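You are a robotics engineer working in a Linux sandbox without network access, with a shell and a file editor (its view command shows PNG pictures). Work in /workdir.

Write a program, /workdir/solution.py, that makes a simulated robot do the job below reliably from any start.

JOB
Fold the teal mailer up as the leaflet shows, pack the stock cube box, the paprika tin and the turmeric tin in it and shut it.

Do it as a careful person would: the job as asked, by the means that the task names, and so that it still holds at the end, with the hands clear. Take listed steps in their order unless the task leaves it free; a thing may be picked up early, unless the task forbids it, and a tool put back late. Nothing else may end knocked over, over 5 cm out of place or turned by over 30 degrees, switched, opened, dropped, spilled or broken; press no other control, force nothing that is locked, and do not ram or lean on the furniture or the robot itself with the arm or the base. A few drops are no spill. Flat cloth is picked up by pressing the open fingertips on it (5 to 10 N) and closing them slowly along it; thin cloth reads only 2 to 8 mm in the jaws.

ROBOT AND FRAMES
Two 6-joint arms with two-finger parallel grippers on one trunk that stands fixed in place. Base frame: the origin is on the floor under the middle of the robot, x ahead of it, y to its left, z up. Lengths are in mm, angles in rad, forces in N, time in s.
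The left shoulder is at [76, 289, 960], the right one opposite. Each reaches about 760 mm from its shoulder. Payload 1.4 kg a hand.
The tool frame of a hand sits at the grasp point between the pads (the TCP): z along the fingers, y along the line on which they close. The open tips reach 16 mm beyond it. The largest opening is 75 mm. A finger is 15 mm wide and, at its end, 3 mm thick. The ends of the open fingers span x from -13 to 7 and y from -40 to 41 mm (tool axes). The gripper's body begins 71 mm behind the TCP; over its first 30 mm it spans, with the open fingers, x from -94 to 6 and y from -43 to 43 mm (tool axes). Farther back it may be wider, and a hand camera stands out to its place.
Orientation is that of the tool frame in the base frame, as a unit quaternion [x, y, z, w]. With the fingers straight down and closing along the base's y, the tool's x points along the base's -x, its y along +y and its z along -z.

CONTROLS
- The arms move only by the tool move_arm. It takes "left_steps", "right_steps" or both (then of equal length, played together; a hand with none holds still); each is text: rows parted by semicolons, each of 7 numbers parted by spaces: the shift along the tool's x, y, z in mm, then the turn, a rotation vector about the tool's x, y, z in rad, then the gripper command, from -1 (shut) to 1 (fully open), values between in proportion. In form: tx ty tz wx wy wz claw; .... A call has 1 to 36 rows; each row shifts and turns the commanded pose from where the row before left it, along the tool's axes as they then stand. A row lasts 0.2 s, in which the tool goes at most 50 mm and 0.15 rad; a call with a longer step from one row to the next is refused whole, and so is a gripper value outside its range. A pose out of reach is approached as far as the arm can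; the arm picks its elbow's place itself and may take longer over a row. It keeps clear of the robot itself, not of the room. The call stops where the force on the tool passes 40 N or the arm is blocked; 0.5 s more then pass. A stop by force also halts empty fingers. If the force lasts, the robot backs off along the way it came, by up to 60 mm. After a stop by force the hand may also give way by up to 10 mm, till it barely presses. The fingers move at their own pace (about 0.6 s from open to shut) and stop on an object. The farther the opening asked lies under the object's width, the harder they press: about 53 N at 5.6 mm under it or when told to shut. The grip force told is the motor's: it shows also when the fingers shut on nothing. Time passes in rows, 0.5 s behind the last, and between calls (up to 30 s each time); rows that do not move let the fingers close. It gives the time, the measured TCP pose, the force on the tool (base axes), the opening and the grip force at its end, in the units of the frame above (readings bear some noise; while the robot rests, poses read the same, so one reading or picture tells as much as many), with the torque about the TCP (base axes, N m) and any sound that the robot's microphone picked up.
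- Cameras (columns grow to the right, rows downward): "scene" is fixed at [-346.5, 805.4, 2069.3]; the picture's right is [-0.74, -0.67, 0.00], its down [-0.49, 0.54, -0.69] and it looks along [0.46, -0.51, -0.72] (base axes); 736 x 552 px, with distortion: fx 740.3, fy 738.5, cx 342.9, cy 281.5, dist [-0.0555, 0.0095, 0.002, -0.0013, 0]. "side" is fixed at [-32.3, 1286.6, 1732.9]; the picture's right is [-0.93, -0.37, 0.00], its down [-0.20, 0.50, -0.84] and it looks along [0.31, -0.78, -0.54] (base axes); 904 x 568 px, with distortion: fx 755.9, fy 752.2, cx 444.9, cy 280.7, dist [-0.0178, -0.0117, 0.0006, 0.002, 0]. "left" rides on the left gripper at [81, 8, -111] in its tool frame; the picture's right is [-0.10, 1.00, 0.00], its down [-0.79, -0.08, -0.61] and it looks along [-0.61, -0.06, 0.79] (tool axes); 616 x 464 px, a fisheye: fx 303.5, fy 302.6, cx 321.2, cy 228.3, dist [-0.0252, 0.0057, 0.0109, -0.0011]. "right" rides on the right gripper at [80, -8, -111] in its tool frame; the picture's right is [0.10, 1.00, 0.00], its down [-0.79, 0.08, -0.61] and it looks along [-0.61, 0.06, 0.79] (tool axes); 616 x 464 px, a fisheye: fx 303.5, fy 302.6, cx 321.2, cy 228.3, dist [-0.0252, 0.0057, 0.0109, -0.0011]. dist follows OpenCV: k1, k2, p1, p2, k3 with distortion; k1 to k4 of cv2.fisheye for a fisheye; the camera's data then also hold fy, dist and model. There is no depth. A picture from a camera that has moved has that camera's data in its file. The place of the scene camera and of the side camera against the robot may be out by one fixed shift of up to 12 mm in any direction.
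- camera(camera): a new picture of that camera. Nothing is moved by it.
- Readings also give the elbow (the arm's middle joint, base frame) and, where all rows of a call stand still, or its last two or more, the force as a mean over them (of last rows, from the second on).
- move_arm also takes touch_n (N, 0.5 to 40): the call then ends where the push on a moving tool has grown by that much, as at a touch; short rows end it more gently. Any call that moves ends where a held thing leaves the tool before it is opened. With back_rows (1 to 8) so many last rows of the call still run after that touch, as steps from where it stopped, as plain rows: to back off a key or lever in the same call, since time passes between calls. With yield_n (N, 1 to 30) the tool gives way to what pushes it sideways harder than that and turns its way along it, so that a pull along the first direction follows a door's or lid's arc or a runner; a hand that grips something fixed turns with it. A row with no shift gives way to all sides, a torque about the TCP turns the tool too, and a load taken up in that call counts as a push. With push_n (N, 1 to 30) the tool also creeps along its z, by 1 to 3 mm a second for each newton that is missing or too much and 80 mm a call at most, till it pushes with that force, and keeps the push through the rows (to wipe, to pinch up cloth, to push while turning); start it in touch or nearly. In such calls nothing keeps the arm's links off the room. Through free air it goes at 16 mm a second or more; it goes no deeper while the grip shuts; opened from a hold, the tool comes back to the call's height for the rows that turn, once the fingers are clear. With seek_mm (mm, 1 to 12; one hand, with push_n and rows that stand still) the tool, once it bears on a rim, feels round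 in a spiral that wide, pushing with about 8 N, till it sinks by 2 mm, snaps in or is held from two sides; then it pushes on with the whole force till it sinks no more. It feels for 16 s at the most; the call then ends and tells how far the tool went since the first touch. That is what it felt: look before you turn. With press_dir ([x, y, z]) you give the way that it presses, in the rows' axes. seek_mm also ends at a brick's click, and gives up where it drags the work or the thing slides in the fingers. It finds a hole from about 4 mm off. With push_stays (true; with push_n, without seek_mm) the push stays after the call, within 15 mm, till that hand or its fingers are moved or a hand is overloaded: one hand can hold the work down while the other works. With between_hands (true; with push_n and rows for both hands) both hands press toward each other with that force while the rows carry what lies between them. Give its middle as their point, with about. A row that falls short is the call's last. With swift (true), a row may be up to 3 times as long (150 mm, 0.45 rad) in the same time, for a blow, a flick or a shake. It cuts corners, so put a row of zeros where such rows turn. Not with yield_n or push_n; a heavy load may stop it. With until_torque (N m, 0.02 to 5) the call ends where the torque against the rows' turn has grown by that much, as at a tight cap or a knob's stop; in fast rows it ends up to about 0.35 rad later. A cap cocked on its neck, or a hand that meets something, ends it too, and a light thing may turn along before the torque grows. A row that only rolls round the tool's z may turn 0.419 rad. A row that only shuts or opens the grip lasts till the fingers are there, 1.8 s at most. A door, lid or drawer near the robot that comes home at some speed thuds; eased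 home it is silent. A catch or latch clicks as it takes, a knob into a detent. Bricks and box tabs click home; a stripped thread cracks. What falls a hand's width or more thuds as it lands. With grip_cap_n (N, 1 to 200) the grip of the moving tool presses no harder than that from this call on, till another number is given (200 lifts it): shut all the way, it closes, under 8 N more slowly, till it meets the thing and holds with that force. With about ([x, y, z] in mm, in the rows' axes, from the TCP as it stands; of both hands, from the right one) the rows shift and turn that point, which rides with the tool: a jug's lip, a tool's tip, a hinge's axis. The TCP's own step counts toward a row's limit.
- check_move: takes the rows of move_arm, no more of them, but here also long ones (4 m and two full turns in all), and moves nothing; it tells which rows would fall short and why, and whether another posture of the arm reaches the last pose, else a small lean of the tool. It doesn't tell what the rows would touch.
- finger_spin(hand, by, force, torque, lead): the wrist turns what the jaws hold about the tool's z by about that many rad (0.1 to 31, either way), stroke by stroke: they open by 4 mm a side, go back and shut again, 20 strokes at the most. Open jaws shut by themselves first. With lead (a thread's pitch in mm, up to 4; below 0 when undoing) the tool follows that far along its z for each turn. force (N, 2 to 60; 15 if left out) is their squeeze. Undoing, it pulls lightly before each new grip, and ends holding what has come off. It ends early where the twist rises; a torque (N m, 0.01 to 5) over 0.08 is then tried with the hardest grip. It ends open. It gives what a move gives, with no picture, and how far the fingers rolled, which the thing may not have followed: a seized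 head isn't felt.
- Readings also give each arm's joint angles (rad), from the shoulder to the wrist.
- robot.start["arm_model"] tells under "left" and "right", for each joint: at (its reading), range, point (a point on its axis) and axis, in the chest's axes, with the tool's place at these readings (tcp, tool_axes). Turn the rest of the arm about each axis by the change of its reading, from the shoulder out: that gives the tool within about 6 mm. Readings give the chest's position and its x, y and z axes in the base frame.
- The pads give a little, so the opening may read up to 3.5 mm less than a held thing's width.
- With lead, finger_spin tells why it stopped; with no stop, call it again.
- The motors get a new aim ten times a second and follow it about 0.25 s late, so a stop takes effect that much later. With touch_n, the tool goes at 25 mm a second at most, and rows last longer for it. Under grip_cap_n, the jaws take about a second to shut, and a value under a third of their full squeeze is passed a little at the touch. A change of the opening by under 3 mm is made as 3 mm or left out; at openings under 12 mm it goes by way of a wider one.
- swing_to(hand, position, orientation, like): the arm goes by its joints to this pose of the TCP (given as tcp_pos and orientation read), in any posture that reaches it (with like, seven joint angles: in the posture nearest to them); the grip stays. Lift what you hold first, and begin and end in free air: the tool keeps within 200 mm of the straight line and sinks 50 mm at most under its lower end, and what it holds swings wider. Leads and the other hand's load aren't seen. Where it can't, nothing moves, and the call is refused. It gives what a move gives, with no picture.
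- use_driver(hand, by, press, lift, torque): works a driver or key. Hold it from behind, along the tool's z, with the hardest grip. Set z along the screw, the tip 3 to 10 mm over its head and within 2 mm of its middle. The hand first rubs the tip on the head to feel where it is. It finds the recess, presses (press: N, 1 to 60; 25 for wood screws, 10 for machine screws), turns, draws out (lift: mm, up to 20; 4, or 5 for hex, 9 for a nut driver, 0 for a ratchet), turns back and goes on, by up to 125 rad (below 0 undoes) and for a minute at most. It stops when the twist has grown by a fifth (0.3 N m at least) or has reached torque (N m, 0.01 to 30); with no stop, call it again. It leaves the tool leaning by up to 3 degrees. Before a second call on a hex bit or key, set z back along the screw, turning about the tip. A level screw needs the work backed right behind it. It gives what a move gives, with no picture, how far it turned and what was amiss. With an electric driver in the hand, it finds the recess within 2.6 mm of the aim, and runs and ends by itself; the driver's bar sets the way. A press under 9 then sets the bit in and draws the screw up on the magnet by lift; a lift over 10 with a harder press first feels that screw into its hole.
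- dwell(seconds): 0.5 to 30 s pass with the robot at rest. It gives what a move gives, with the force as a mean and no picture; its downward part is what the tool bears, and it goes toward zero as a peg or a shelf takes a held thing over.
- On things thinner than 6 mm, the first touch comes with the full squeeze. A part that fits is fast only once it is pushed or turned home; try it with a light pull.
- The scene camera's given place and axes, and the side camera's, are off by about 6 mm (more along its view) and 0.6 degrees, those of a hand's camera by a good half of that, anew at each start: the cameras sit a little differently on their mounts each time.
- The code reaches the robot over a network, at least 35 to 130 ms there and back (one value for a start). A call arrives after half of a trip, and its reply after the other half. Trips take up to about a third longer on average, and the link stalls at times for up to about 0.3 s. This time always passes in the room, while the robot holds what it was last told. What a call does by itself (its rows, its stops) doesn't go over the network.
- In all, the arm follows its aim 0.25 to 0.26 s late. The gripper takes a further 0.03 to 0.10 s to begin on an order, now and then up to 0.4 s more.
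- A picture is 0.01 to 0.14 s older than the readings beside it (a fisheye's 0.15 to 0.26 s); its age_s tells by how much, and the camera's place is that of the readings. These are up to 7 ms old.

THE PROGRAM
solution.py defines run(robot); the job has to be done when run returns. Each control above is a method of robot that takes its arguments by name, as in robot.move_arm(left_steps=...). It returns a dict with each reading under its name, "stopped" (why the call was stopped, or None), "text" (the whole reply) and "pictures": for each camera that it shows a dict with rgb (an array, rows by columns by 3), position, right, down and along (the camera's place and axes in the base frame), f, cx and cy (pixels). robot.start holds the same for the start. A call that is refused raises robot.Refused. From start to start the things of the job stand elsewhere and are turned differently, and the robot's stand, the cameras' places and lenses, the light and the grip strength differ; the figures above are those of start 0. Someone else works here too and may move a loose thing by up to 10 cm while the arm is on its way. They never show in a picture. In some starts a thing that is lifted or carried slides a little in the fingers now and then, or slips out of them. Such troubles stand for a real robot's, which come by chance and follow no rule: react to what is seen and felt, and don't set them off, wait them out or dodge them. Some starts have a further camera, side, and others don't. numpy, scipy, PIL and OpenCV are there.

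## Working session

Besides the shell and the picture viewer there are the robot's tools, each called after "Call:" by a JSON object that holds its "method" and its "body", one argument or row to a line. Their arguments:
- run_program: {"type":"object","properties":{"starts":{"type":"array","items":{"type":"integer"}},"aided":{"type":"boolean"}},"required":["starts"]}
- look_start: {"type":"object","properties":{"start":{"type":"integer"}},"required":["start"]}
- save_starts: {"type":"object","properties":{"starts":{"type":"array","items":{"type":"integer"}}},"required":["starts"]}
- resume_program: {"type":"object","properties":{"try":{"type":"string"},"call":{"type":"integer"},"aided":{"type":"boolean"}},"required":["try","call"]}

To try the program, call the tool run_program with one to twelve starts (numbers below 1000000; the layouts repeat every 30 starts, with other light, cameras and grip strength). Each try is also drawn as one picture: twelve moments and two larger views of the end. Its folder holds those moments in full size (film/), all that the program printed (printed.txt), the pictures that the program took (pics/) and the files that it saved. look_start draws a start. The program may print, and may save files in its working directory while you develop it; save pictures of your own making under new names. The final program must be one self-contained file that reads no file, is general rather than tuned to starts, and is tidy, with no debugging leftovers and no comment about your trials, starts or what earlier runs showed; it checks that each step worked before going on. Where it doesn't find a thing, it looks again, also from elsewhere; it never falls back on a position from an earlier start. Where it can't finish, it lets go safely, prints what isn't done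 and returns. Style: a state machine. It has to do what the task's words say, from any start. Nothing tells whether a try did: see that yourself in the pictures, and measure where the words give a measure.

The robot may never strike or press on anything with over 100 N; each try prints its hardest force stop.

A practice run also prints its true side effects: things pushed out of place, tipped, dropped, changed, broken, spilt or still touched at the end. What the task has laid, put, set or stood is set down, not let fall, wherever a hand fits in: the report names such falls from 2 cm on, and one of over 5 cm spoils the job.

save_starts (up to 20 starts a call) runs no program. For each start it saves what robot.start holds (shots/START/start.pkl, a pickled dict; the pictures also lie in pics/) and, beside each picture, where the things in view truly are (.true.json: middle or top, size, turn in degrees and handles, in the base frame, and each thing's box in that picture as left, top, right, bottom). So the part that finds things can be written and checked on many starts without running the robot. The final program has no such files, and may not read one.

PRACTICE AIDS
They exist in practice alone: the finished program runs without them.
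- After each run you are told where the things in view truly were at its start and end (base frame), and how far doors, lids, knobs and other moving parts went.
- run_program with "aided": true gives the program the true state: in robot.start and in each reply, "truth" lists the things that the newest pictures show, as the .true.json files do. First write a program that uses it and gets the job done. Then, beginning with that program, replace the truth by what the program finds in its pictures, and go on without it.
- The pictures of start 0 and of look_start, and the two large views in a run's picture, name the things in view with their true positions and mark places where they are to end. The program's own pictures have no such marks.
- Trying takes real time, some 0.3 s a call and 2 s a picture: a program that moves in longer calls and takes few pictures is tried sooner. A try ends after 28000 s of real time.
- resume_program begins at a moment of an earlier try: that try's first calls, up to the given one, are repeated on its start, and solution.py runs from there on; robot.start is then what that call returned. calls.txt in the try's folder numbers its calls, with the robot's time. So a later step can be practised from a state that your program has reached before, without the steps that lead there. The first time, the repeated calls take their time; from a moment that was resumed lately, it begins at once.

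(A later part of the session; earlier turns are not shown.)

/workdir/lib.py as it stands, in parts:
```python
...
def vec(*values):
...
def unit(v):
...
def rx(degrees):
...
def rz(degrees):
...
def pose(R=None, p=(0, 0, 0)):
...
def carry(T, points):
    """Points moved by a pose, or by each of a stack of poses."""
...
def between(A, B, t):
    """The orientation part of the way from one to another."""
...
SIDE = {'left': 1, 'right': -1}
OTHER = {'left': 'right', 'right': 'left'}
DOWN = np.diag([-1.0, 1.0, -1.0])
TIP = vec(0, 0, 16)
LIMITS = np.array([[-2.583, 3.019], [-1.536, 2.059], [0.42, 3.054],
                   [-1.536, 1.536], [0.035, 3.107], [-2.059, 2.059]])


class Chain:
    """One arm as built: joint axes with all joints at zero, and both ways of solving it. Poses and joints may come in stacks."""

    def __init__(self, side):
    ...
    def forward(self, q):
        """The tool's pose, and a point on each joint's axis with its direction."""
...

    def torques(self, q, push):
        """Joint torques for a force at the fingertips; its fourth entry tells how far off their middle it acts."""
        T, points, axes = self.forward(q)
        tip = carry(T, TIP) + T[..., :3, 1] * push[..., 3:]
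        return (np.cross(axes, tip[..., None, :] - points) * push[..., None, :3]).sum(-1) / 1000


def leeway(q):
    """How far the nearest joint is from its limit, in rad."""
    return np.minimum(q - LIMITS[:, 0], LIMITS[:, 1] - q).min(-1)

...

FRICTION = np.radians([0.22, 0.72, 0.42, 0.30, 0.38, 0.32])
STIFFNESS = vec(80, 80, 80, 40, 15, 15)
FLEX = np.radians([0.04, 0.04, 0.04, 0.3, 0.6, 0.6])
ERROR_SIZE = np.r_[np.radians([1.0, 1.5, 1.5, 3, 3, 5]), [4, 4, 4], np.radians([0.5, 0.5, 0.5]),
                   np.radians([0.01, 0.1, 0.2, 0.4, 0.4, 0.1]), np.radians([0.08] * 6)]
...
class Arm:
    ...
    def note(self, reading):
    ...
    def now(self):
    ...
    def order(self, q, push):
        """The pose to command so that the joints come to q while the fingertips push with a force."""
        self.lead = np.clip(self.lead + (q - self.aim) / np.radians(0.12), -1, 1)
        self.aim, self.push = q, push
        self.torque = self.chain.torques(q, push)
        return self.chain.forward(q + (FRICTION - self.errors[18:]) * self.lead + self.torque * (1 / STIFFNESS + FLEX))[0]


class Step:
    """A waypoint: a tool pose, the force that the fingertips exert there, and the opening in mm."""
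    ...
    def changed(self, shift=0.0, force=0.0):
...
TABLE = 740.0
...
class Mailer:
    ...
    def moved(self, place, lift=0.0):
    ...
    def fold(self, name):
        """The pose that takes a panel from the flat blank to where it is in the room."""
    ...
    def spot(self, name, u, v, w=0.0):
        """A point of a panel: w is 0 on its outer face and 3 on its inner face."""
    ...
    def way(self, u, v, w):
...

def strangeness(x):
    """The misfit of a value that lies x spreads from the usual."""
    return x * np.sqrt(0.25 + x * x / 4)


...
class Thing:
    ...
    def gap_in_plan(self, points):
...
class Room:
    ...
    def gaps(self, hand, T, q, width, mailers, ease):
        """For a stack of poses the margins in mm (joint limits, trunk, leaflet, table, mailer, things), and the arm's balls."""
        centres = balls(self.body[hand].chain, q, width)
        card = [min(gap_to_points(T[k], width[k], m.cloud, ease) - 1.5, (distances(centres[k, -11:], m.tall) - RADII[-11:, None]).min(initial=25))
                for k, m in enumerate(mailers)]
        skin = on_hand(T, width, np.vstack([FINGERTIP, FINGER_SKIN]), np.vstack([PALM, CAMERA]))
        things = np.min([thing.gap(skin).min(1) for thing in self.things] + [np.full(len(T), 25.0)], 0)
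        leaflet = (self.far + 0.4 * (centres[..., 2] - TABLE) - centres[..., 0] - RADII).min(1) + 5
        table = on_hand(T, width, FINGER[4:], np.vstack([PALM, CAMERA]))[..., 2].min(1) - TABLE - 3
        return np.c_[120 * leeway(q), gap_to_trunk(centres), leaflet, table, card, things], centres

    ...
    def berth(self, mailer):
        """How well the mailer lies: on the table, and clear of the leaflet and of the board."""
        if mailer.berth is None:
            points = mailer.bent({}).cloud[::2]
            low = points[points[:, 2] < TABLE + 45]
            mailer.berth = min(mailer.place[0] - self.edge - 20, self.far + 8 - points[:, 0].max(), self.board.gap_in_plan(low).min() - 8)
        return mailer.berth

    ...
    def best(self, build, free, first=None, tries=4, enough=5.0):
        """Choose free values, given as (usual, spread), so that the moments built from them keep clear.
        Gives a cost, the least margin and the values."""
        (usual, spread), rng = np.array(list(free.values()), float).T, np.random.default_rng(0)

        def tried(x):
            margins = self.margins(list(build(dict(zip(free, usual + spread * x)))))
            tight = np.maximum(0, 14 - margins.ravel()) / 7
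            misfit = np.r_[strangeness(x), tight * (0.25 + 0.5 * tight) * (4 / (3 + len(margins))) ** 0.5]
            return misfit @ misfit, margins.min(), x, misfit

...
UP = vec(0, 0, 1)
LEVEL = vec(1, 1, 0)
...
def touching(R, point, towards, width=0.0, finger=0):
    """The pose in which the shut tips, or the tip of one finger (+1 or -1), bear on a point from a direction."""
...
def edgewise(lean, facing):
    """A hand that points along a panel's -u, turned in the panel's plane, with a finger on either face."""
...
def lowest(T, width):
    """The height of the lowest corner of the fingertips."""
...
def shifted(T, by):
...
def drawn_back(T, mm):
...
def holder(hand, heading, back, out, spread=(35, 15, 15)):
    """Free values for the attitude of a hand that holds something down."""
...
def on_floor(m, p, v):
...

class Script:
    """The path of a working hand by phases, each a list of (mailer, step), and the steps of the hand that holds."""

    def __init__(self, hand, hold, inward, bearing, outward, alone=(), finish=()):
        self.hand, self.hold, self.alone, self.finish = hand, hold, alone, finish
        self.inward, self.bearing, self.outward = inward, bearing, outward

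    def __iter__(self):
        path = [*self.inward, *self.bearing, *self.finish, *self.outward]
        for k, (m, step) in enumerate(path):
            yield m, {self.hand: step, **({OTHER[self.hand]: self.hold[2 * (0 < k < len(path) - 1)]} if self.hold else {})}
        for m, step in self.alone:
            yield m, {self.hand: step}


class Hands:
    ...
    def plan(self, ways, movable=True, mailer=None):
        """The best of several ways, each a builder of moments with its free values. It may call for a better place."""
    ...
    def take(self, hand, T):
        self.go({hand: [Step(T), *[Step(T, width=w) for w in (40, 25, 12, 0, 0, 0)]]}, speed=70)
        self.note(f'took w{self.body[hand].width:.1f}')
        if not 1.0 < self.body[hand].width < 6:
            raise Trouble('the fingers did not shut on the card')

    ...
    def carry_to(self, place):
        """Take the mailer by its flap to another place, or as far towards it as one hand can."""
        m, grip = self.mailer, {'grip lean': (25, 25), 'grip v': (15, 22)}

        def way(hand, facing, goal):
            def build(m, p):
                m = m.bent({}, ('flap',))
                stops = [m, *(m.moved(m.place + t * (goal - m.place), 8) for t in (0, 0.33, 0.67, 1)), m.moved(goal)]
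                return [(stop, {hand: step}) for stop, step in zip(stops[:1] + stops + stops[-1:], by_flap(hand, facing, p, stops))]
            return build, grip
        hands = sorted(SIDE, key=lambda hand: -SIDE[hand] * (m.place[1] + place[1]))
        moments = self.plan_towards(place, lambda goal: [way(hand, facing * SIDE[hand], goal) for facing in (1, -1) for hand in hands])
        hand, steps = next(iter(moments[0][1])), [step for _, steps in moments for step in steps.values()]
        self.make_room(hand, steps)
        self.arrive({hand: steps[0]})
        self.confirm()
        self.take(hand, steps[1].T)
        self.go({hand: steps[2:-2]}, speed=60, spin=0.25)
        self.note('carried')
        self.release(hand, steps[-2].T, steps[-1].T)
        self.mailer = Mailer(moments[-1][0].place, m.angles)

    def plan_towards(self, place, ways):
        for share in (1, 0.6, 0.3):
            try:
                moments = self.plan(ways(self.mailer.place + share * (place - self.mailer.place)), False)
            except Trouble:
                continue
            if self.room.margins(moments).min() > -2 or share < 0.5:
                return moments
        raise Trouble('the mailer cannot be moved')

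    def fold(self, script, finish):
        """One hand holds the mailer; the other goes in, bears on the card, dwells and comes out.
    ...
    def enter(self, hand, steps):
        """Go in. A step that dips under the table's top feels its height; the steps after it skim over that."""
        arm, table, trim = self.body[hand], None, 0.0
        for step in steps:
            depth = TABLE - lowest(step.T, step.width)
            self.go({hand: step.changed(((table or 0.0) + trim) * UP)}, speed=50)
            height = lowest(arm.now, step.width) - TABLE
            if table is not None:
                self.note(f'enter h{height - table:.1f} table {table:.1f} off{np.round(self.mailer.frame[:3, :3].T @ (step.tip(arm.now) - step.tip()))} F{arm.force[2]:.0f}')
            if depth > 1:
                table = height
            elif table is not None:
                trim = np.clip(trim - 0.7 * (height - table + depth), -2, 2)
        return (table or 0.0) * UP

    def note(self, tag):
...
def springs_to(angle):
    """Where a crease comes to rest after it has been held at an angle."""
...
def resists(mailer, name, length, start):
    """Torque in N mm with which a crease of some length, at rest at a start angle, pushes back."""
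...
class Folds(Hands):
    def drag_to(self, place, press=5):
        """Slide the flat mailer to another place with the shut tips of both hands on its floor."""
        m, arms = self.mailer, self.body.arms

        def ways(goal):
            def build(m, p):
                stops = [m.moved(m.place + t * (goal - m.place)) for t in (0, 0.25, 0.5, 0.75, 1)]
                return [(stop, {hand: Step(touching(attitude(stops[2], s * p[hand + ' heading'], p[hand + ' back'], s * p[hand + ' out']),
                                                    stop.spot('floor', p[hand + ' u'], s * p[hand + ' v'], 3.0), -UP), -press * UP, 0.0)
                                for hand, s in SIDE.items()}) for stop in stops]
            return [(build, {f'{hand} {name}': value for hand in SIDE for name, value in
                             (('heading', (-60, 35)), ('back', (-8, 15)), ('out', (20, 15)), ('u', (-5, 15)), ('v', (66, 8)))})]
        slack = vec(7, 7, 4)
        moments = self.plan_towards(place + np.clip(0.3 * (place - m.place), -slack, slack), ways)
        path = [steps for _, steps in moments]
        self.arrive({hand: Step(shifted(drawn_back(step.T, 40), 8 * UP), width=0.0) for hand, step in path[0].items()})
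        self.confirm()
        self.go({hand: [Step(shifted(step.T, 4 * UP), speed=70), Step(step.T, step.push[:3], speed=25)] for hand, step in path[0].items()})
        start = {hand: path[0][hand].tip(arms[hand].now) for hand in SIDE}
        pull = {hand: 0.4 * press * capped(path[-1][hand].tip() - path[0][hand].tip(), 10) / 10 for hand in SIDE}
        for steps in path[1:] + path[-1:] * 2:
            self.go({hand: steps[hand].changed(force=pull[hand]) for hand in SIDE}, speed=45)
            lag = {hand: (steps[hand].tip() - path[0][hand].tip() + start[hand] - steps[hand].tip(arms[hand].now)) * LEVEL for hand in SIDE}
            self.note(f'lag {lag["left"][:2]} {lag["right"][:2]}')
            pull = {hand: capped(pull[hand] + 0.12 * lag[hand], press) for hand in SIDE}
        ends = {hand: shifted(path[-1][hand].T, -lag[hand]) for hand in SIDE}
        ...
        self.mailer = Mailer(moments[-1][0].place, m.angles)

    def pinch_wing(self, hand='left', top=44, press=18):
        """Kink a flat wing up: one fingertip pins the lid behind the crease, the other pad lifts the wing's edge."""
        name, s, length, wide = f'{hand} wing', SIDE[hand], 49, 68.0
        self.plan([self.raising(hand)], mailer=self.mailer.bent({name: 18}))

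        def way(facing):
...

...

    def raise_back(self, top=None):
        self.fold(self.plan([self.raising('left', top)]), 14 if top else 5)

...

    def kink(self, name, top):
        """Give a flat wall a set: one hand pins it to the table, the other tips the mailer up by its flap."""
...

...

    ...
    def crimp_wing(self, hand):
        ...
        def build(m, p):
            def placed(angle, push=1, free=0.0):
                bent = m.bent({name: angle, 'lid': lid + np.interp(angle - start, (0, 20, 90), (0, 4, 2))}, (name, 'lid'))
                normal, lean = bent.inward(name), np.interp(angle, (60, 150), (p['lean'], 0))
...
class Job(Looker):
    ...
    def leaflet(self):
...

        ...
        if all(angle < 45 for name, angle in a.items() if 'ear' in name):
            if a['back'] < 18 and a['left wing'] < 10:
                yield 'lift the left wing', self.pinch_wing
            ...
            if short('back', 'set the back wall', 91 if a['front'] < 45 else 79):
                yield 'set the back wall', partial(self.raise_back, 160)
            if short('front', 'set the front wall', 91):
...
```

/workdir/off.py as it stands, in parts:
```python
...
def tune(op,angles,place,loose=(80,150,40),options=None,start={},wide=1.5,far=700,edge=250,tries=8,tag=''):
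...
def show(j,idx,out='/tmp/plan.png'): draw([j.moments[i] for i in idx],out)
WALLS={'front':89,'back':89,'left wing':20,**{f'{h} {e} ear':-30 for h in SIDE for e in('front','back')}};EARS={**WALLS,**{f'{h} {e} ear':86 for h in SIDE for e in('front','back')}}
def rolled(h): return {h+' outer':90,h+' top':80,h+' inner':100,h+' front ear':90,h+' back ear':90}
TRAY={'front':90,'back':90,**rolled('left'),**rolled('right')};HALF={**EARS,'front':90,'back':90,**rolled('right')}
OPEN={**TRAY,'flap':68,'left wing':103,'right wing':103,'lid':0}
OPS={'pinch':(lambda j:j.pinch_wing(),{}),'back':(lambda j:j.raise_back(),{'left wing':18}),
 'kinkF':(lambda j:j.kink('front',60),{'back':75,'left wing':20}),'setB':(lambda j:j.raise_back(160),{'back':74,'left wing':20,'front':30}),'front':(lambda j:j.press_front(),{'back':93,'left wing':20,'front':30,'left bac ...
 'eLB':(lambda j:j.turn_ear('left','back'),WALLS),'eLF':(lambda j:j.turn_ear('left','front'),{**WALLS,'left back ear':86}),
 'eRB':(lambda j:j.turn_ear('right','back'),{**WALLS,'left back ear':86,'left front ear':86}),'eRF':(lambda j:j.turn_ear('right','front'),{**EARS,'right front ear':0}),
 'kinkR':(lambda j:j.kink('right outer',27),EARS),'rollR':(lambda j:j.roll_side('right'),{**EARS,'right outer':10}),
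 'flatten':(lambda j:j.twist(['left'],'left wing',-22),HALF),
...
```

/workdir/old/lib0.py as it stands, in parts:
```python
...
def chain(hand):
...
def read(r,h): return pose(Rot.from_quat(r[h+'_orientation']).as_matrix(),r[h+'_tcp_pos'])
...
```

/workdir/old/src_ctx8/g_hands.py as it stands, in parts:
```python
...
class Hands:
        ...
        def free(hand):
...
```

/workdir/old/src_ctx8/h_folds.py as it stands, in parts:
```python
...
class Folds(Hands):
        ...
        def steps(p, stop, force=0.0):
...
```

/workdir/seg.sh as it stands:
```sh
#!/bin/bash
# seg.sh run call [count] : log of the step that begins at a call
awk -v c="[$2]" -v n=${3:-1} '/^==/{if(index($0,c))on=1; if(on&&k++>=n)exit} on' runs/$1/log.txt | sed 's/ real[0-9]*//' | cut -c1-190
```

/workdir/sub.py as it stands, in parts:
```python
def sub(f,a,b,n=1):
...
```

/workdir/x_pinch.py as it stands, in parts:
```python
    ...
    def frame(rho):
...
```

```bash
cd /workdir; ./seg.sh 088_start37 455 1 | grep -v "judged\|confirmed"; ./seg.sh 088_start37 564 4 | grep -v "judged"; ./seg.sh 088_start37 751 1;  ./seg.sh 088_start52 213 1
```

```text
== flatten the left wing [455] t950
  plan 6.3 m-3.3 34 192 32 92 -6 -23 -1
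  1.0 lag[0 1 2] P[0 0 0] H15 s1 wL=30
  2.0 lag[0 0 1] P[0 0 0] H15 s1 wL=13
  3.0 lag[1 0 2] P[0 0 0] H16 s0 wL=-4
  TROUBLE the left hand cannot reach [505 184 874]
  TROUBLE right hand out of reach, approached as far as the arm can: row 21 (row 21: joint 4 at its end (1 is at the shoulder); short by 11.0 mm and 0.017 rad) M(425,55,0) wL=12
  SEEN (421.9,56.2,-0.4) F=87 B=88 lid=-1 flap=2 eLF=86 eRF=84 eLB=83 eRB=83 oL=-2 oR=89 tL=2 tR=79 iL=3 iR=101 wL=13 wR=1 ERR(1,-1,-0) eRF:84/90 eRB:83/90
== fold the flap [564] t1160
  plan 0.2 m8.6 42 70 23 -7 -28 -4 -3
  confirmed 0.69 [-0.8 1.4 0.1] F=89 B=89
  1.0 lag[3 -2 -2] P[0 0 0] H18 s1
  2.0 lag[9 -2 -4] P[0 0 -0] H14 s1 flap=12
  2.2 lag[8 0 -4] P[1 -1 -1] H16 s2 flap=14
  2.4 lag[10 -4 -4] P[2 -1 -1] H15 s1 B=88 flap=18
  2.6 lag[5 0 -4] P[3 -1 -2] H15 s3 lid=-4 flap=24
  3.2 lag[7 -3 -5] P[3 -1 -3] H14 s1 B=87 lid=-6 flap=37
  3.7 lag[1 0 -4] P[3 -1 -3] H14 s3 lid=-9 flap=47
  4.7 lag[5 -4 -4] P[3 -1 -3] H15 s1 B=86 lid=-12 flap=67
  5.5 lag[1 1 -3] P[3 -1 -3] H15 s3 B=85 lid=-16 flap=84
  6.5 lag[6 -4 -5] P[3 -1 -3] H15 s1 M(430,54,-1) lid=-19 flap=102
  7.0 lag[2 2 -4] P[3 -1 -3] H15 s3 lid=-22 flap=114
  7.0 lag[4 -2 -5] P[3 -1 -3] H14 s2
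  7.0 lag[4 -1 -4] P[3 -1 -3] H16 s2
  held
  SEEN (427.5,54.5,-1.9) F=88 B=90 lid=-11 flap=66 eLF=85 eRF=84 eLB=83 eRB=83 oL=97 oR=89 tL=79 tR=79 iL=101 iR=101 wL=-5 wR=-2 ERR(1,-1,-0) eLF:85/90 eRF:84/90 eLB:83/90 eRB:83/90 oL:97/90
== fold the right wing [596] t1218
  plan 1.4 m8.1 46 -172 5 -4 30 -1 -34 2
  confirmed 0.57 [-0.3 0.1 0.4] B=89
  1.0 lag[2 3 5] P[-1 0 0] H16 s1 w24/24 B=90 lid=-7 wR=2
  2.0 lag[3 0 5] P[-4 2 1] H15 s1 w33/34 B=91 lid=-2 wR=11
  3.0 lag[-2 0 2] P[-3 3 2] H15 s1 w42/42 lid=6
  4.0 lag[-5 0 -0] P[-2 4 2] H15 s1 w45/46 lid=10 wR=12
  5.0 lag[-9 1 -2] P[-1 4 1] H16 s1 w48/48 M(430,54,-2) lid=12
  5.9 lag[-10 1 -3] P[-1 5 1] H15 s1 w44/45 M(430,53,-2) lid=16 wR=7
  6.9 lag[-5 -7 -3] P[-2 5 0] H15 s2 w38/38 M(429,53,-2) lid=18 wR=6
  7.9 lag[-4 -2 -2] P[-2 4 -0] H17 s1 w29/28 M(430,53,-2) lid=17 wR=9 flap=65
  8.9 lag[1 -3 -2] P[-2 3 -1] H15 s1 w20/20 lid=14 wR=11
  9.9 lag[1 1 4] P[-1 2 -1] H14 s1 w12/10 lid=9 wR=10
  10.9 lag[0 1 4] P[-1 1 -0] H15 s1 w0/1 lid=7 wR=6
  11.0 lag[0 2 3] P[0 1 0] H16 s1
  held F=90
  SEEN (420.9,52.5,-7.8) F=88 B=91 lid=2 flap=56 eLF=85 eRF=84 eLB=83 eRB=83 oL=91 oR=89 tL=79 tR=79 iL=101 iR=101 wL=-4 ERR(1,-1,0) eLF:85/90 eRF:84/90 eLB:83/90 eRB:83/90
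== fold the right wing [627] t1278
  plan 26.6 m-5.7 51 -171 15 -4 29 -2 -40 5
  plan there 5.6 m2.8 47 -172 10 0 31 -4 -40 6 421 84 2
  plan 0.0 m19.9 25 15
  confirmed 0.68 [0.1 1.1 -0.1]
  took w2.3 M(424,51,742,-7)
  carried M(419,85,746,2) flap=56
  SEEN (416.9,85.5,2.1) F=88 B=91 lid=2 flap=57 eLF=85 eRF=84 eLB=83 eRB=83 oL=96 oR=89 tL=79 tR=79 iL=101 iR=101 wL=-5 ERR(1,-1,-0) eLF:85/90 eRF:84/90 eLB:83/90 eRB:83/90 oL:96/90
== fold the right wing [642] t1317
  plan 8.0 m3.1 47 -171 9 -1 34 1 -41 -0
  plan there 7.2 m2.8 47 -172 9 -4 28 2 -38 1 412 57 5
  confirmed 0.57 [0 0.5 0.2]
  1.0 lag[2 3 8] P[-1 0 -0] H17 s1 w26/25 M(420,84,3) F=89 lid=4 wR=3
  2.0 lag[0 1 7] P[-4 2 1] H15 s2 w35/35 lid=10 wR=17
  3.0 lag[2 -3 5] P[-3 3 1] H13 s1 w42/42 M(419,84,2) lid=9 wR=39
  4.0 lag[0 -3 -2] P[-2 3 2] H16 s1 w47/47 lid=8 wR=57
  5.0 lag[1 -1 -1] P[-1 3 2] H16 s1 w47/48 M(420,84,2) lid=7 wR=75
  6.0 lag[5 -3 -2] P[0 3 1] H15 s1 w44/45 lid=3 wR=97
  7.0 lag[2 2 -1] P[0 3 1] H15 s0 w37/37 wR=110
  8.0 lag[-1 3 -1] P[0 2 1] H14 s0 w27/28 lid=4 wR=130
  9.0 lag[-2 6 1] P[0 2 0] H14 s0 w20/19 M(420,84,3) wR=147
  10.0 lag[-2 6 1] P[0 1 0] H17 s0 w8/9 wR=170
  11.0 lag[-2 6 2] P[0 1 1] H14 s0 lid=5 wR=172
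  held M(421,85,3)
  SEEN (418.3,85.9,2.2) F=88 B=90 lid=5 flap=56 eLF=85 eRF=84 eLB=83 eRB=83 oL=90 oR=89 tL=79 tR=79 iL=101 iR=101 wL=-4 wR=102 ERR(1,-1,0) eLF:85/90 eRF:84/90 eLB:83/90 eRB:83/90
== pack the stock cube box [751] t1519
  plan 3.0 m0.6 46 0 46 0 0 0
  TROUBLE the stock cube box has moved
  judged 0.68 after 1
  SEEN (418.7,78.4,3.9) F=88 B=90 lid=4 flap=56 eLF=85 eRF=84 eLB=83 eRB=83 oL=91 oR=90 tL=79 tR=79 iL=101 iR=101 wL=98 wR=94 ERR(1,-1,0) eLF:85/90 eRF:84/90 eLB:83/90 eRB:83/90 iL:101/97
== set the back wall [213] t400
  plan 1.6 m4.5 54 69 -19 0 44 15 5 26 95 -45 -13
  confirmed 0.68 [-0.8 1.1 0 ]
  1.0 lag[6 6 2] P[-3 -2 1] H14 s0 M(365,73,-19) B=84 wL=26
  2.0 lag[4 3 -1] P[-3 1 1] H15 s1 B=95 wL=25
  3.0 lag[3 -2 2] P[-4 1 -0] H15 s0 B=106
  4.0 lag[5 -1 4] P[-4 1 -1] H14 s1 B=121
  5.0 lag[5 0 1] P[-3 0 -2] H15 s0 B=130
  6.0 lag[3 2 -2] P[-2 0 -3] H16 s1 B=134 lid=-3 wL=20
  TROUBLE right hand out of reach, approached as far as the arm can: row 8 (row 8: the arm would meet the other arm; short by 14.0 mm and 0.0 rad) M(365,74,-19) B=137 eLB=-3 lid=-7
  TROUBLE no clear way for the right hand M(324,109,-1) B=79 wL=22
  judged 0.73 after 1
  SEEN (329.0,106.0,-1.2) F=28 B=78 lid=1 flap=1 eLF=1 eRF=1 eLB=-2 eRB=-1 oL=-1 oR=-1 tR=1 iL=1 iR=1 wL=22 wR=1 ERR(1,-0,0) 
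```

```bash
cd /workdir; cat sub.py; cp -r src old/src_ctx13a; cat > /tmp/p1.py <<'E'
exec(open('/workdir/sub.py').read())
sub('c','''        self.torque = self.chain.torques(q, push)
        return''','''        self.torque = self.chain.torques(q, push)
        return''')
sub('a','''    def torques(self, q, push):
        """Joint torques for a force at the fingertips; its fourth entry tells how far off their middle it acts."""
        T, points, axes = self.forward(q)
        tip = carry(T, TIP) + T[..., :3, 1] * push[..., 3:]
        return (np.cross(axes, tip[..., None, :] - points) * push[..., None, :3]).sum(-1) / 1000
''','''    def torques(self, q, push):
        """Joint torques for a force at the fingertips, whose fourth entry tells how far off their middle it acts.
        They are held down to what the soft joints give without the arm counting as blocked."""
        T, points, axes = self.forward(q)
        tip = carry(T, TIP) + T[..., :3, 1] * push[..., 3:]
        levers = np.cross(axes, tip[..., None, :] - points)
        torque = (levers * push[..., None, :3]).sum(-1) / 1000
        give = np.linalg.norm((levers * (torque * (1 / STIFFNESS + FLEX))[..., None]).sum(-2), axis=-1, keepdims=True)
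        return torque * MOST_GIVE / np.maximum(give, MOST_GIVE)
''')
sub('a','''                   [-1.536, 1.536], [0.035, 3.107], [-2.059, 2.059]])
''','''                   [-1.536, 1.536], [0.035, 3.107], [-2.059, 2.059]])
FRICTION = np.radians([0.22, 0.72, 0.42, 0.30, 0.38, 0.32])
STIFFNESS = vec(80, 80, 80, 40, 15, 15)
FLEX = np.radians([0.04, 0.04, 0.04, 0.3, 0.6, 0.6])
MOST_GIVE = 100.0
''')
sub('c','''FRICTION = np.radians([0.22, 0.72, 0.42, 0.30, 0.38, 0.32])
STIFFNESS = vec(80, 80, 80, 40, 15, 15)
FLEX = np.radians([0.04, 0.04, 0.04, 0.3, 0.6, 0.6])
''','')
sub('f','''def strangeness(x):''','''def gap_to_limits(q):
    """An arm's margin from its joints' limits and from its full stretch, in mm. Passing them counts fourfold."""
    bend = q[..., 2] - 0.24
    gap = np.minimum(120 * leeway(q), 64.5 * bend * np.where(bend > 0, bend, 2) - 3)
    return np.minimum(gap, 4 * gap)


def strangeness(x):''')
sub('f','np.c_[120 * leeway(q), gap_to_trunk','np.c_[gap_to_limits(q), gap_to_trunk')
sub('f','''self.far + 8 - points[:, 0].max(), self.board.gap_in_plan(low).min() - 8)''','''self.far + 8 - points[:, 0].max(),
                               mailer.place[1] - self.board.T[1, 3] - 60, self.board.gap_in_plan(low).min() - 8)''')
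sub('f','Gives a cost, the least margin and the values."""','Gives a cost, the hands\' least margin and the values."""')
sub('f','return misfit @ misfit, margins.min(), x, misfit','return misfit @ misfit, margins[:, :-1].min(), x, misfit')
sub('g','''        for m, step in self.alone:
            yield m, {self.hand: step}
''','''        for k, (m, step) in enumerate(self.alone):
            yield m, {self.hand: step, **({OTHER[self.hand]: self.hold[0]} if k == 1 else {})}
''')
sub('g','''class Script:''','''BOW = {'bow x': (0, 30), 'bow y': (0, 30)}


def stops_to(m, goal, p, count, lift=0.0):
    """The mailer on its way to a goal, which may bow round what is in between."""
    return [m.moved(m.place + t * (goal - m.place) + 4 * t * (1 - t) * vec(p['bow x'], p['bow y'], 0), lift) for t in np.linspace(0, 1, count)]


class Script:''')
sub('g','''{'grip lean': (25, 25), 'grip v': (15, 22)}''','''{'grip lean': (25, 25), 'grip v': (15, 22), **BOW}''')
sub('g','''[m, *(m.moved(m.place + t * (goal - m.place), 8) for t in (0, 0.33, 0.67, 1)), m.moved(goal)]''','''[m, *stops_to(m, goal, p, 5, 8), m.moved(goal)]''')
sub('g','''        for share in (1, 0.6, 0.3):
            try:
                moments = self.plan(ways(self.mailer.place + share * (place - self.mailer.place)), False)
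            except Trouble:
                continue
            if self.room.margins(moments).min() > -2 or share < 0.5:
                return moments
''','''        """A move to a place, or part of the way there, on which the mailer nowhere lies much worse than it does now."""
        for share in (1, 0.6, 0.3):
            try:
                moments = self.plan(ways(self.mailer.place + share * (place - self.mailer.place)), False)
            except Trouble:
                continue
            margins = self.room.margins(moments)
            if share < 0.5 or (margins[:, :-1].min() > -2 and margins[:, -1].min() > min(0, margins[0, -1]) - 7):
                return moments
''')
sub('h','''with the shut tips of both hands on its floor."""''','''with the shut tips of both hands on its sides."""''')
sub('h','''stops = [m.moved(m.place + t * (goal - m.place)) for t in (0, 0.25, 0.5, 0.75, 1)]''','''stops = stops_to(m, goal, p, 5)''')
sub('h','''            return [(build, {f'{hand} {name}': value for hand in SIDE for name, value in
                             (('heading', (-60, 35)), ('back', (-8, 15)), ('out', (20, 15)), ('u', (-5, 15)), ('v', (66, 8)))})]
        slack = vec(7, 7, 4)
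        moments = self.plan_towards(place + np.clip(0.3 * (place - m.place), -slack, slack), ways)
''','''            free = {'heading': (-35, 35), 'back': (-8, 15), 'out': (5, 15), 'u': (0, 12), 'v': (130, 14)}
            return [(build, {**{f'{hand} {name}': value for hand in SIDE for name, value in free.items()}, **BOW})]
        moments = self.plan_towards(place, ways)
''')
E
python3 /tmp/p1.py
```

```text
def sub(f,a,b,n=1):
    f=f if '/' in f or f.endswith('.py') else __import__('glob').glob(f'/workdir/src/{f}_*.py')[0]
    s=open(f).read();assert s.count(a)>=1,(f,a);open(f,'w').write(s.replace(a,b,n))
```

```bash
cd /workdir; cat > /tmp/p2.py <<'E'
exec(open('/workdir/sub.py').read())
s=open('/workdir/src/h_folds.py').read()
i,k=s.index("    def raise_back(self, top=None):"),s.index("    def kink(self, name, top):")
new='''    def raise_back(self):
        self.fold(self.plan([self.raising(facing) for facing in (1, -1)]), 8)

    def raising(self, facing, top=124):
        """One finger slides under the kinked left wing. Held by that wing, the lid takes the back wall up; the wing is bent flat again."""
        wing, start, wide = 'left wing', self.mailer.angles['back'], 36.0

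        def build(m, p):
            grip = pose(edgewise(p['lean'], facing), (p['along'], 129, 1.5))

            def placed(angle, kink, lid=0.0, width=0.0, push=0.0):
                bent = m.bent({'back': angle, 'lid': lid, wing: kink}, (wing,))
                T = shifted(bent.fold(wing) @ grip, max(0, width / 2 - 1.5) * bent.inward(wing))
                return bent, Step(T, push * bent.inward('lid'), width)
            if start < 12:
                first, (level, T) = p['kink'], (m.bent({}, (wing,)), placed(start, p['kink'], width=wide)[1].T)
                T, out = shifted(T, (TABLE - lowest(T, wide)) * UP), -unit(T[:3, 2] * LEVEL)
                inward = [(level, Step(shifted(T, mm * out + w * UP), width=wide, speed=speed))
                          for mm, w, speed in ((30, 35, None), (32, 7, None), (32, -3, 12), (31, 2.5, 20), (16, 2.5, 25), (0, 2.5, 25))]
            else:
                first = max(self.mailer.angles[wing], p['kink'] - start)
                level, near = placed(start, first, width=wide)
                near = near.changed(-8 * level.inward(wing))
                inward = [(level, Step(drawn_back(near.T, 45), width=wide)), (level, near)]
            inward += [placed(start, first, width=width) for width in (20.0, 0.0)]
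            bearing = [placed(angle, first + (-18 - first) * np.interp(angle, (max(40, start), top), (0, 1)), np.interp(angle - start, (0, 30), (0, 10)),
                              push=np.interp(angle - start, (0, 30), (0, 2.5))) for angle in np.linspace(start, top, int((top - start) / 16) + 2)[1:]]
            rest = springs_to(top)
            outward = [placed(top + t * (rest - top), -18 * (1 - t), 10 * (1 - t)) for t in (0.33, 0.67, 1)]
            bent, last = outward[-1]
            outward += [(bent, Step(drawn_back(last.T, mm), width=width)) for mm, width in ((0, 15.0), (0, 30.0), (45, 30.0))]
            return Script('left', on_floor(m, p, p['hold v']), inward, bearing, outward)
        return build, {'lean': (90, 12), 'along': (186, 3), 'kink': (31, 3), 'hold u': (5, 4), 'hold v': (10, 20),
                       **holder('right', -90, -42, 18, (15, 8, 10))}

    def press_back(self, top=160):
        """Bend the back wall far over, so that it stays upright. For the last stretch the lid needs the room of the holding hand."""
        start, soft = self.mailer.angles['back'], ('left back ear',)

        def build(m, p):
            def lying(lean, skew):
                return m.frame[:3, :3] @ rz(-skew) @ rx(-lean) @ rz(p['roll']) @ DOWN
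            first, last, bearing, alone = lying(p['lean'], p['skew']), lying(p['end lean'], p['end skew']), [], []
            for angle, r in ((start, 85), (86, 76), (102, 66), (115, 57), (126, 52), (136, 51)):
                bent = m.bent({'back': angle, 'lid': 0.1 * max(0, r - 58) - 1.6 * max(0, angle - 126)}, soft + ('lid',) * (r > 58))
                T = touching(between(first, last, (angle - 80) / 50), bent.spot('lid' if r > 58 else 'back', 59 + r, 66), bent.inward('back'))
                if angle > start + 6 or not bearing:
                    bearing.append((bent, Step(T, resists(bent, 'back', 190, start - 14) / r * bent.inward('back'), 0.0)))
            for angle in (127, *np.linspace(137, top, 3)):
                bent = m.bent({'back': angle, 'lid': 0}, soft)
                T = touching(last, bent.spot('back', 59 + 51, 66), bent.inward('back'))
                alone.append((bent, Step(T, m.way(-1, 0, np.interp(angle, (127, 140, top), (-7, -11, -16))), 0.0)))
            near = shifted(bearing[0][1].T, -24 * m.inward('back'))
            inward = [(m, Step(T, width=0.0)) for T in (drawn_back(near, 100), near)]
            rest = m.bent({'back': springs_to(top)}, soft)
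            outward = [(bent, Step(step.T, 0.3 * step.push[:3], 0.0)) for bent, step in bearing[-2::-1]
                       if bent.angles['back'] > rest.angles['back']]
            clear = touching(first, rest.spot('back', 59 + 80, 70, -18), rest.inward('back'))
            outward += [(rest, Step(drawn_back(clear, mm), width=0.0)) for mm in (0, 100)]
            return Script('left', on_floor(m, p, 66 - p['apart']), inward, bearing, outward, alone)
        free = {'lean': (66, 6), 'skew': (-16, 6), 'roll': (-2, 6), 'end lean': (48, 8), 'end skew': (14, 8),
                'hold u': (4, 5), 'apart': (25, 12), **holder('right', -96, -47, 13, (12, 5, 10))}
        self.fold(self.plan([(build, free)]), 14)

'''
open('/workdir/src/h_folds.py','w').write(s[:i]+new+s[k:])
sub('h','''    def pinch_wing(self, hand='left', top=44, press=18):''','''    def pinch_wing(self, top=44, press=18):''')
sub('h','''        name, s, length, wide = f'{hand} wing', SIDE[hand], 49, 68.0
        self.plan([self.raising(hand)], mailer''','''        hand, name, s, length, wide = 'left', 'left wing', 1, 49, 68.0
        self.plan([self.raising(facing) for facing in (1, -1)], mailer''')
sub('h','''\'lid\': lid + np.interp(angle - start, (0, 20, 90), (0, 4, 2))}''','''\'lid\': np.interp(angle - start, (0, 20, 90), (lid, max(lid + 4, 6), max(lid + 2, 3)))}''')
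sub('m',"partial(self.raise_back, 160)","self.press_back")
sub('m',"if a['back'] < 18 and a['left wing'] < 10:","if a['back'] < 12 and a['left wing'] < 10:")
sub('g','''            self.go({hand: step.changed(((table or 0.0) + trim) * UP)}, speed=50)
            height = lowest(arm.now, step.width) - TABLE
            if table is not None:
                self.note(f'enter h{height - table:.1f} table {table:.1f} off{np.round(self.mailer.frame[:3, :3].T @ (step.tip(arm.now) - step.tip()))} F{arm.force[2]:.0f}')
            if depth > 1:
                table = height
            elif table is not None:
                trim = np.clip(trim - 0.7 * (height - table + depth), -2, 2)
        return (table or 0.0) * UP
''','''            height = lowered(step, -trim - (table or 0.0))
            if table is not None:
                self.note(f'enter h{height - table:.1f}/{-depth:.1f} table {table:.1f} off{np.round(self.mailer.frame[:3, :3].T @ (step.tip(arm.now) - step.tip()))} F{arm.force[2]:.0f}')
            if depth > 1:
                for more in (4, 8, 12, 16):
                    table, height = height, lowered(step, more)
                    self.note(f'felt {table:.1f} {height:.1f}')
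                    if height > table - 1.5:
                        break
            elif table is not None:
                trim = np.clip(trim - 0.7 * (height - table + depth), -7, 4)
        if steps[0].width > 0 == steps[-1].width:
            self.go({hand: [Step(arm.meant, width=0.0)] * 2})
            self.holds_card(hand)
        return (table or 0.0) * UP
''')
sub('g','''        arm, table, trim = self.body[hand], None, 0.0
''','''        arm, table, trim = self.body[hand], None, 0.0

        def lowered(step, by):
            self.go({hand: step.changed(-by * UP)}, speed=50)
            return lowest(arm.now, step.width) - TABLE
''')
sub('g','''        self.note(f'took w{self.body[hand].width:.1f}')
''','''        self.holds_card(hand)

    def holds_card(self, hand):
        self.note(f'took w{self.body[hand].width:.1f}')
''')
s=open('/workdir/off.py').read()
s=s.replace("lambda j:j.raise_back(160)","lambda j:j.press_back()").replace("'left wing':20","'left wing':1")
open('/workdir/off.py','w').write(s)
E
python3 /tmp/p2.py; cat src/[a-y]_*.py > lib.py; cat > /tmp/t1.py <<'E'
exec(open('/workdir/off.py').read())
for pl in ((420,60,0),(420,210,0)):
    j=tune(*OPS['back'],pl,loose=(0,0,0),wide=1,tries=3)
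j=tune(*OPS['back'],(420,60,0),wide=2,tries=3)
for pl in ((420,60,0),(420,210,0)):
    j=tune(*OPS['setB'],pl,loose=(0,0,0),wide=1,tries=3)
E
python3 /tmp/t1.py
```

```text
 way0 cost 265270.5 m-202.3 4s lean=80 along=110 kink=16 hold u=5 hold v=11 hold heading=87 hold back=-40 hold left=-23 x=420 y=60 yaw=0 | l:joint=-202@21 l:table=-46@18 l:card=-23@18 r:card=-18@15 berth=5@0
 way1 cost 10714028.4 m-569.4 1s lean=88 along=156 kink=46 hold u=3 hold v=-0 hold heading=86 hold back=-43 hold left=-19 x=420 y=60 yaw=-0 | l:joint=-569@21 l:trunk=9@0 l:table=-10@18 l:card=-3@12 r:card=-11@15 berth=5@0
 way0 cost 1851534.3 m-342.3 5s lean=65 along=72 kink=49 hold u=6 hold v=11 hold heading=89 hold back=-48 hold left=-17 x=420 y=210 yaw=0 | l:joint=-342@21 l:trunk=-0@21 l:table=-61@18 l:card=-24@13 r:card=-11@15 berth=5@0
 way1 cost 2956804.8 m-394.9 7s lean=62 along=45 kink=83 hold u=0 hold v=-7 hold heading=87 hold back=-49 hold left=-28 x=420 y=210 yaw=0 | l:joint=-395@15 l:trunk=-45@1 l:table=-76@13 l:card=-15@12 r:table=6@1 r:card=-2@15 arms=-1@2 berth=5@0
 way0 cost 555.3 m-32.1 7s lean=61 along=172 kink=14 hold u=17 hold v=73 hold heading=33 hold back=-19 hold left=-38 x=282 y=66 yaw=23 | l:joint=-27@0 l:trunk=-9@15 l:table=-23@7 r:card=-32@16
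 way1 cost 5675501.0 m-483.4 4s lean=82 along=170 kink=37 hold u=12 hold v=33 hold heading=94 hold back=-15 hold left=-36 x=235 y=233 yaw=-23 | l:joint=-483@17 l:trunk=-24@0 l:table=8@2 r:trunk=-27@0 r:card=-33@14 r:edge=5@1 arms=-38@5 berth=-35@0
 way0 cost 33.9 m-11.4 2s lean=72 skew=-6 roll=5 end lean=46 end skew=20 hold u=7 apart=24 hold heading=90 hold back=-52 hold left=-2 x=420 y=60 yaw=0 | l:card=-11@2 r:card=-7@14
 way0 cost 69.8 m-15.3 4s lean=65 skew=-18 roll=9 end lean=40 end skew=22 hold u=5 apart=22 hold heading=103 hold back=-47 hold left=-26 x=420 y=210 yaw=0 | l:joint=-2@0 l:card=-15@3 r:card=-9@14
```

```bash
cd /workdir && ls && wc -l src/*.py && cat mk.sh && cat e.py && cat x_dev.py
```

```text
e.py
g1.py
g2.py
g3.py
guard_data.pkl
guard_fit.pkl
lay.py
lg.sh
lib.py
mk.sh
mont.py
off.py
old
parts.py
pics
pr.sh
r1.py
rect.py
runs
seg.sh
shots
solution.py
src
start0
sub.py
summ.py
top.py
vis.py
vt.py
x_cal.py
x_dev.py
x_f.py
x_pin2.py
x_pin3.py
x_pinch.py
x_util.py
   186 src/a_geom.py
   131 src/b_cam.py
   175 src/c_arm.py
    84 src/d_flat.py
   122 src/e_model.py
   262 src/f_room.py
   374 src/g_hands.py
   393 src/h_folds.py
    58 src/i_goods.py
   122 src/j_pack.py
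   190 src/k_judge.py
   200 src/l_look.py
   116 src/m_job.py
     4 src/n_run.py
    56 src/z_dev.py
  2473 total
#!/bin/bash
# mk.sh exp.py : experiment program = library + aids + experiment
cat src/[a-y]_*.py src/z_dev.py "$@" > solution.py
def run(robot):
    j=Dev(Counted(robot))
    try: j.run()
    except Exception:
        import traceback;print(traceback.format_exc()[-900:])
    j.report()
import re,time,gzip
def pack_view(v):
    d={k:getattr(v,k) for k in('focal','centre','dist','fisheye','pose','name')};d['png']=cv2.imencode('.png',v.rgb)[1];d['hidden']=cv2.imencode('.png',np.uint8(v.hidden))[1];return d
class Dev(Job):
    aided=True;stop_at=None;record=True
    def __init__(s,robot):
        Job.__init__(s,robot);s.aided=bool(robot.start.get('truth'));s.log=open('log.txt','a',1);s.old={};s.n=0;s.t0=time.time();s.seen=[]
    def note(s,tag):
        t=tline(s.body.robot.last).split();old=s.old;new={}
        for w in t:
            k=w.split('=')[0] if '=' in w else 'M';new[k]=w if k=='M' else f"{k}={float(w.split('=')[1]):.0f}"
        s.old={**old,**new};line=' '.join([tag,*[v for k,v in new.items() if old.get(k)!=v],*s.body.sounds])
        print(' ',re.sub(r' +',' ',re.sub(r'(\d)\.( |\])',r'\1\2',line)).replace('[ ','[').replace('-0 ','0 ').replace(',741,',',').replace(',t0)',')'),file=s.log);s.body.sounds.clear()
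    def view(s,c):
        v=Job.view(s,c);s.seen.append(s.body.robot.last.get('truth'));s.seen=s.seen[-4:];return v
    def true_state(s,n):
        T={}
        for t in s.seen[-n:]: T.update({x['name']:x for x in t or []})
        return true_mailer({'truth':list(T.values())},s.mailer),T
    gauge=np.eye(4);limit=2200
    def gauged(s,m):
        F=s.gauge@m.frame;return Mailer((*F[:2,3],heading_of(F[:3,0])),m.angles)
    def search_goods(s,names):
        if s.room.board is None: s.regauge()
        Job.search_goods(s,names)
    def regauge(s):
        if s.aided: s.gauge=s.mailer.frame@inverse(s.true_state(2)[0].frame)
    def survey(s):
        first=s.room.board is None;Job.survey(s)
        if not first: s.regauge()
    def keep(s,views,kind,m=None):
        t,T=s.true_state(len(views));t=s.gauged(t) if 'teal mailer' in T else t
        if s.record: pickle.dump(dict(views=[pack_view(v) for v in views],kind=kind,step=s.step,guess=(s.mailer.place,s.mailer.angles),seen=(s.last_seen.place,s.last_seen.angles),true=(t.place,t.angles),T=T,gauge=s.gauge,latched=set(s.latched),goods={k:v.T for k,v in s.goods.items()}),open(f'rec_{s.body.robot.n:04d}.pkl','wb'))
        return t
    def judge(s,views):
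        t=s.keep(views,'inspect');m=Job.judge(s,views);x,y=state_of(m),state_of(t);e=x-y
        s.note('SEEN '+mline(m)+(f' ERR({e[0]:.0f},{e[1]:.0f},{e[2]:.0f}) '+' '.join(f"{SHORT[TN[n]]}:{a:.0f}/{b:.0f}" for n,a,b in zip(NAMES[1:],x[3:],y[3:]) if abs(a-b)>4) if s.aided else ''))
        return m
    def compare(s,views):
        try: Job.compare(s,views)
        except Moved: s.keep(views,'confirm');raise
    def on_recover(s):
        r=Job.on_recover(s);return State.GIVE_UP if s.mishaps>7 else r
    def on_inspect(s):
        r=Job.on_inspect(s);s.save(f'{s.body.robot.n:04d}')
        print(f'== {s.step} [{s.body.robot.n}] t{s.body.reading.get("time_s",0):.0f} real{time.time()-s.t0:.0f}',file=s.log)
        return State.END if s.tries[s.step]>=4 or s.body.reading['time_s']>s.limit or s.stop_at and s.step and re.search(s.stop_at,s.step) else r
    KEEP='gauge fixed goods board taken_at tries shifts mishaps latched step'.split()
    def save(s,name):
        pickle.dump(dict(n=s.body.robot.n,arms={h:{k:v for k,v in a.__dict__.items() if k!='chain'} for h,a in s.body.arms.items()},place=s.mailer.place,angles=s.mailer.angles,
            room=(s.room.edge,s.room.far),last=dict(LAST),keep={k:getattr(s,k) for k in s.KEEP if k not in('goods','board')},goods={k:v.T for k,v in s.goods.items()},board=s.room.board.T),open(f'ck_{name}.pkl','wb'))
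    def report(s):
        print(dict((k,v) for k,v in s.tries.items() if v>1),'shifts',sum(s.shifts.values()),'mishaps',s.mishaps,'end at',s.step,mline(s.mailer) if s.mailer else '')
def resume(robot,path,cls=None):
    d=pickle.load(open('/workdir/runs/'+path,'rb'));robot=Counted(robot,d['n'])
    if 'left_tcp_pos' not in robot.start: robot.start=robot.dwell(seconds=0.5)
    robot.start.setdefault('pictures',{});j=(cls or Dev)(robot);j.__dict__.update(d['keep']);LAST.update(d['last'])
    for h in SIDE: j.body[h].__dict__.update(d['arms'][h])
    j.mailer=j.last_seen=j.surveyed=Mailer(d['place'],d['angles']);j.room.edge,j.room.far=d['room'];j.goods.update({k:GOODS[k].at(T) for k,T in d['goods'].items()});j.room.board=BOARD.at(d['board'])
    return j
```

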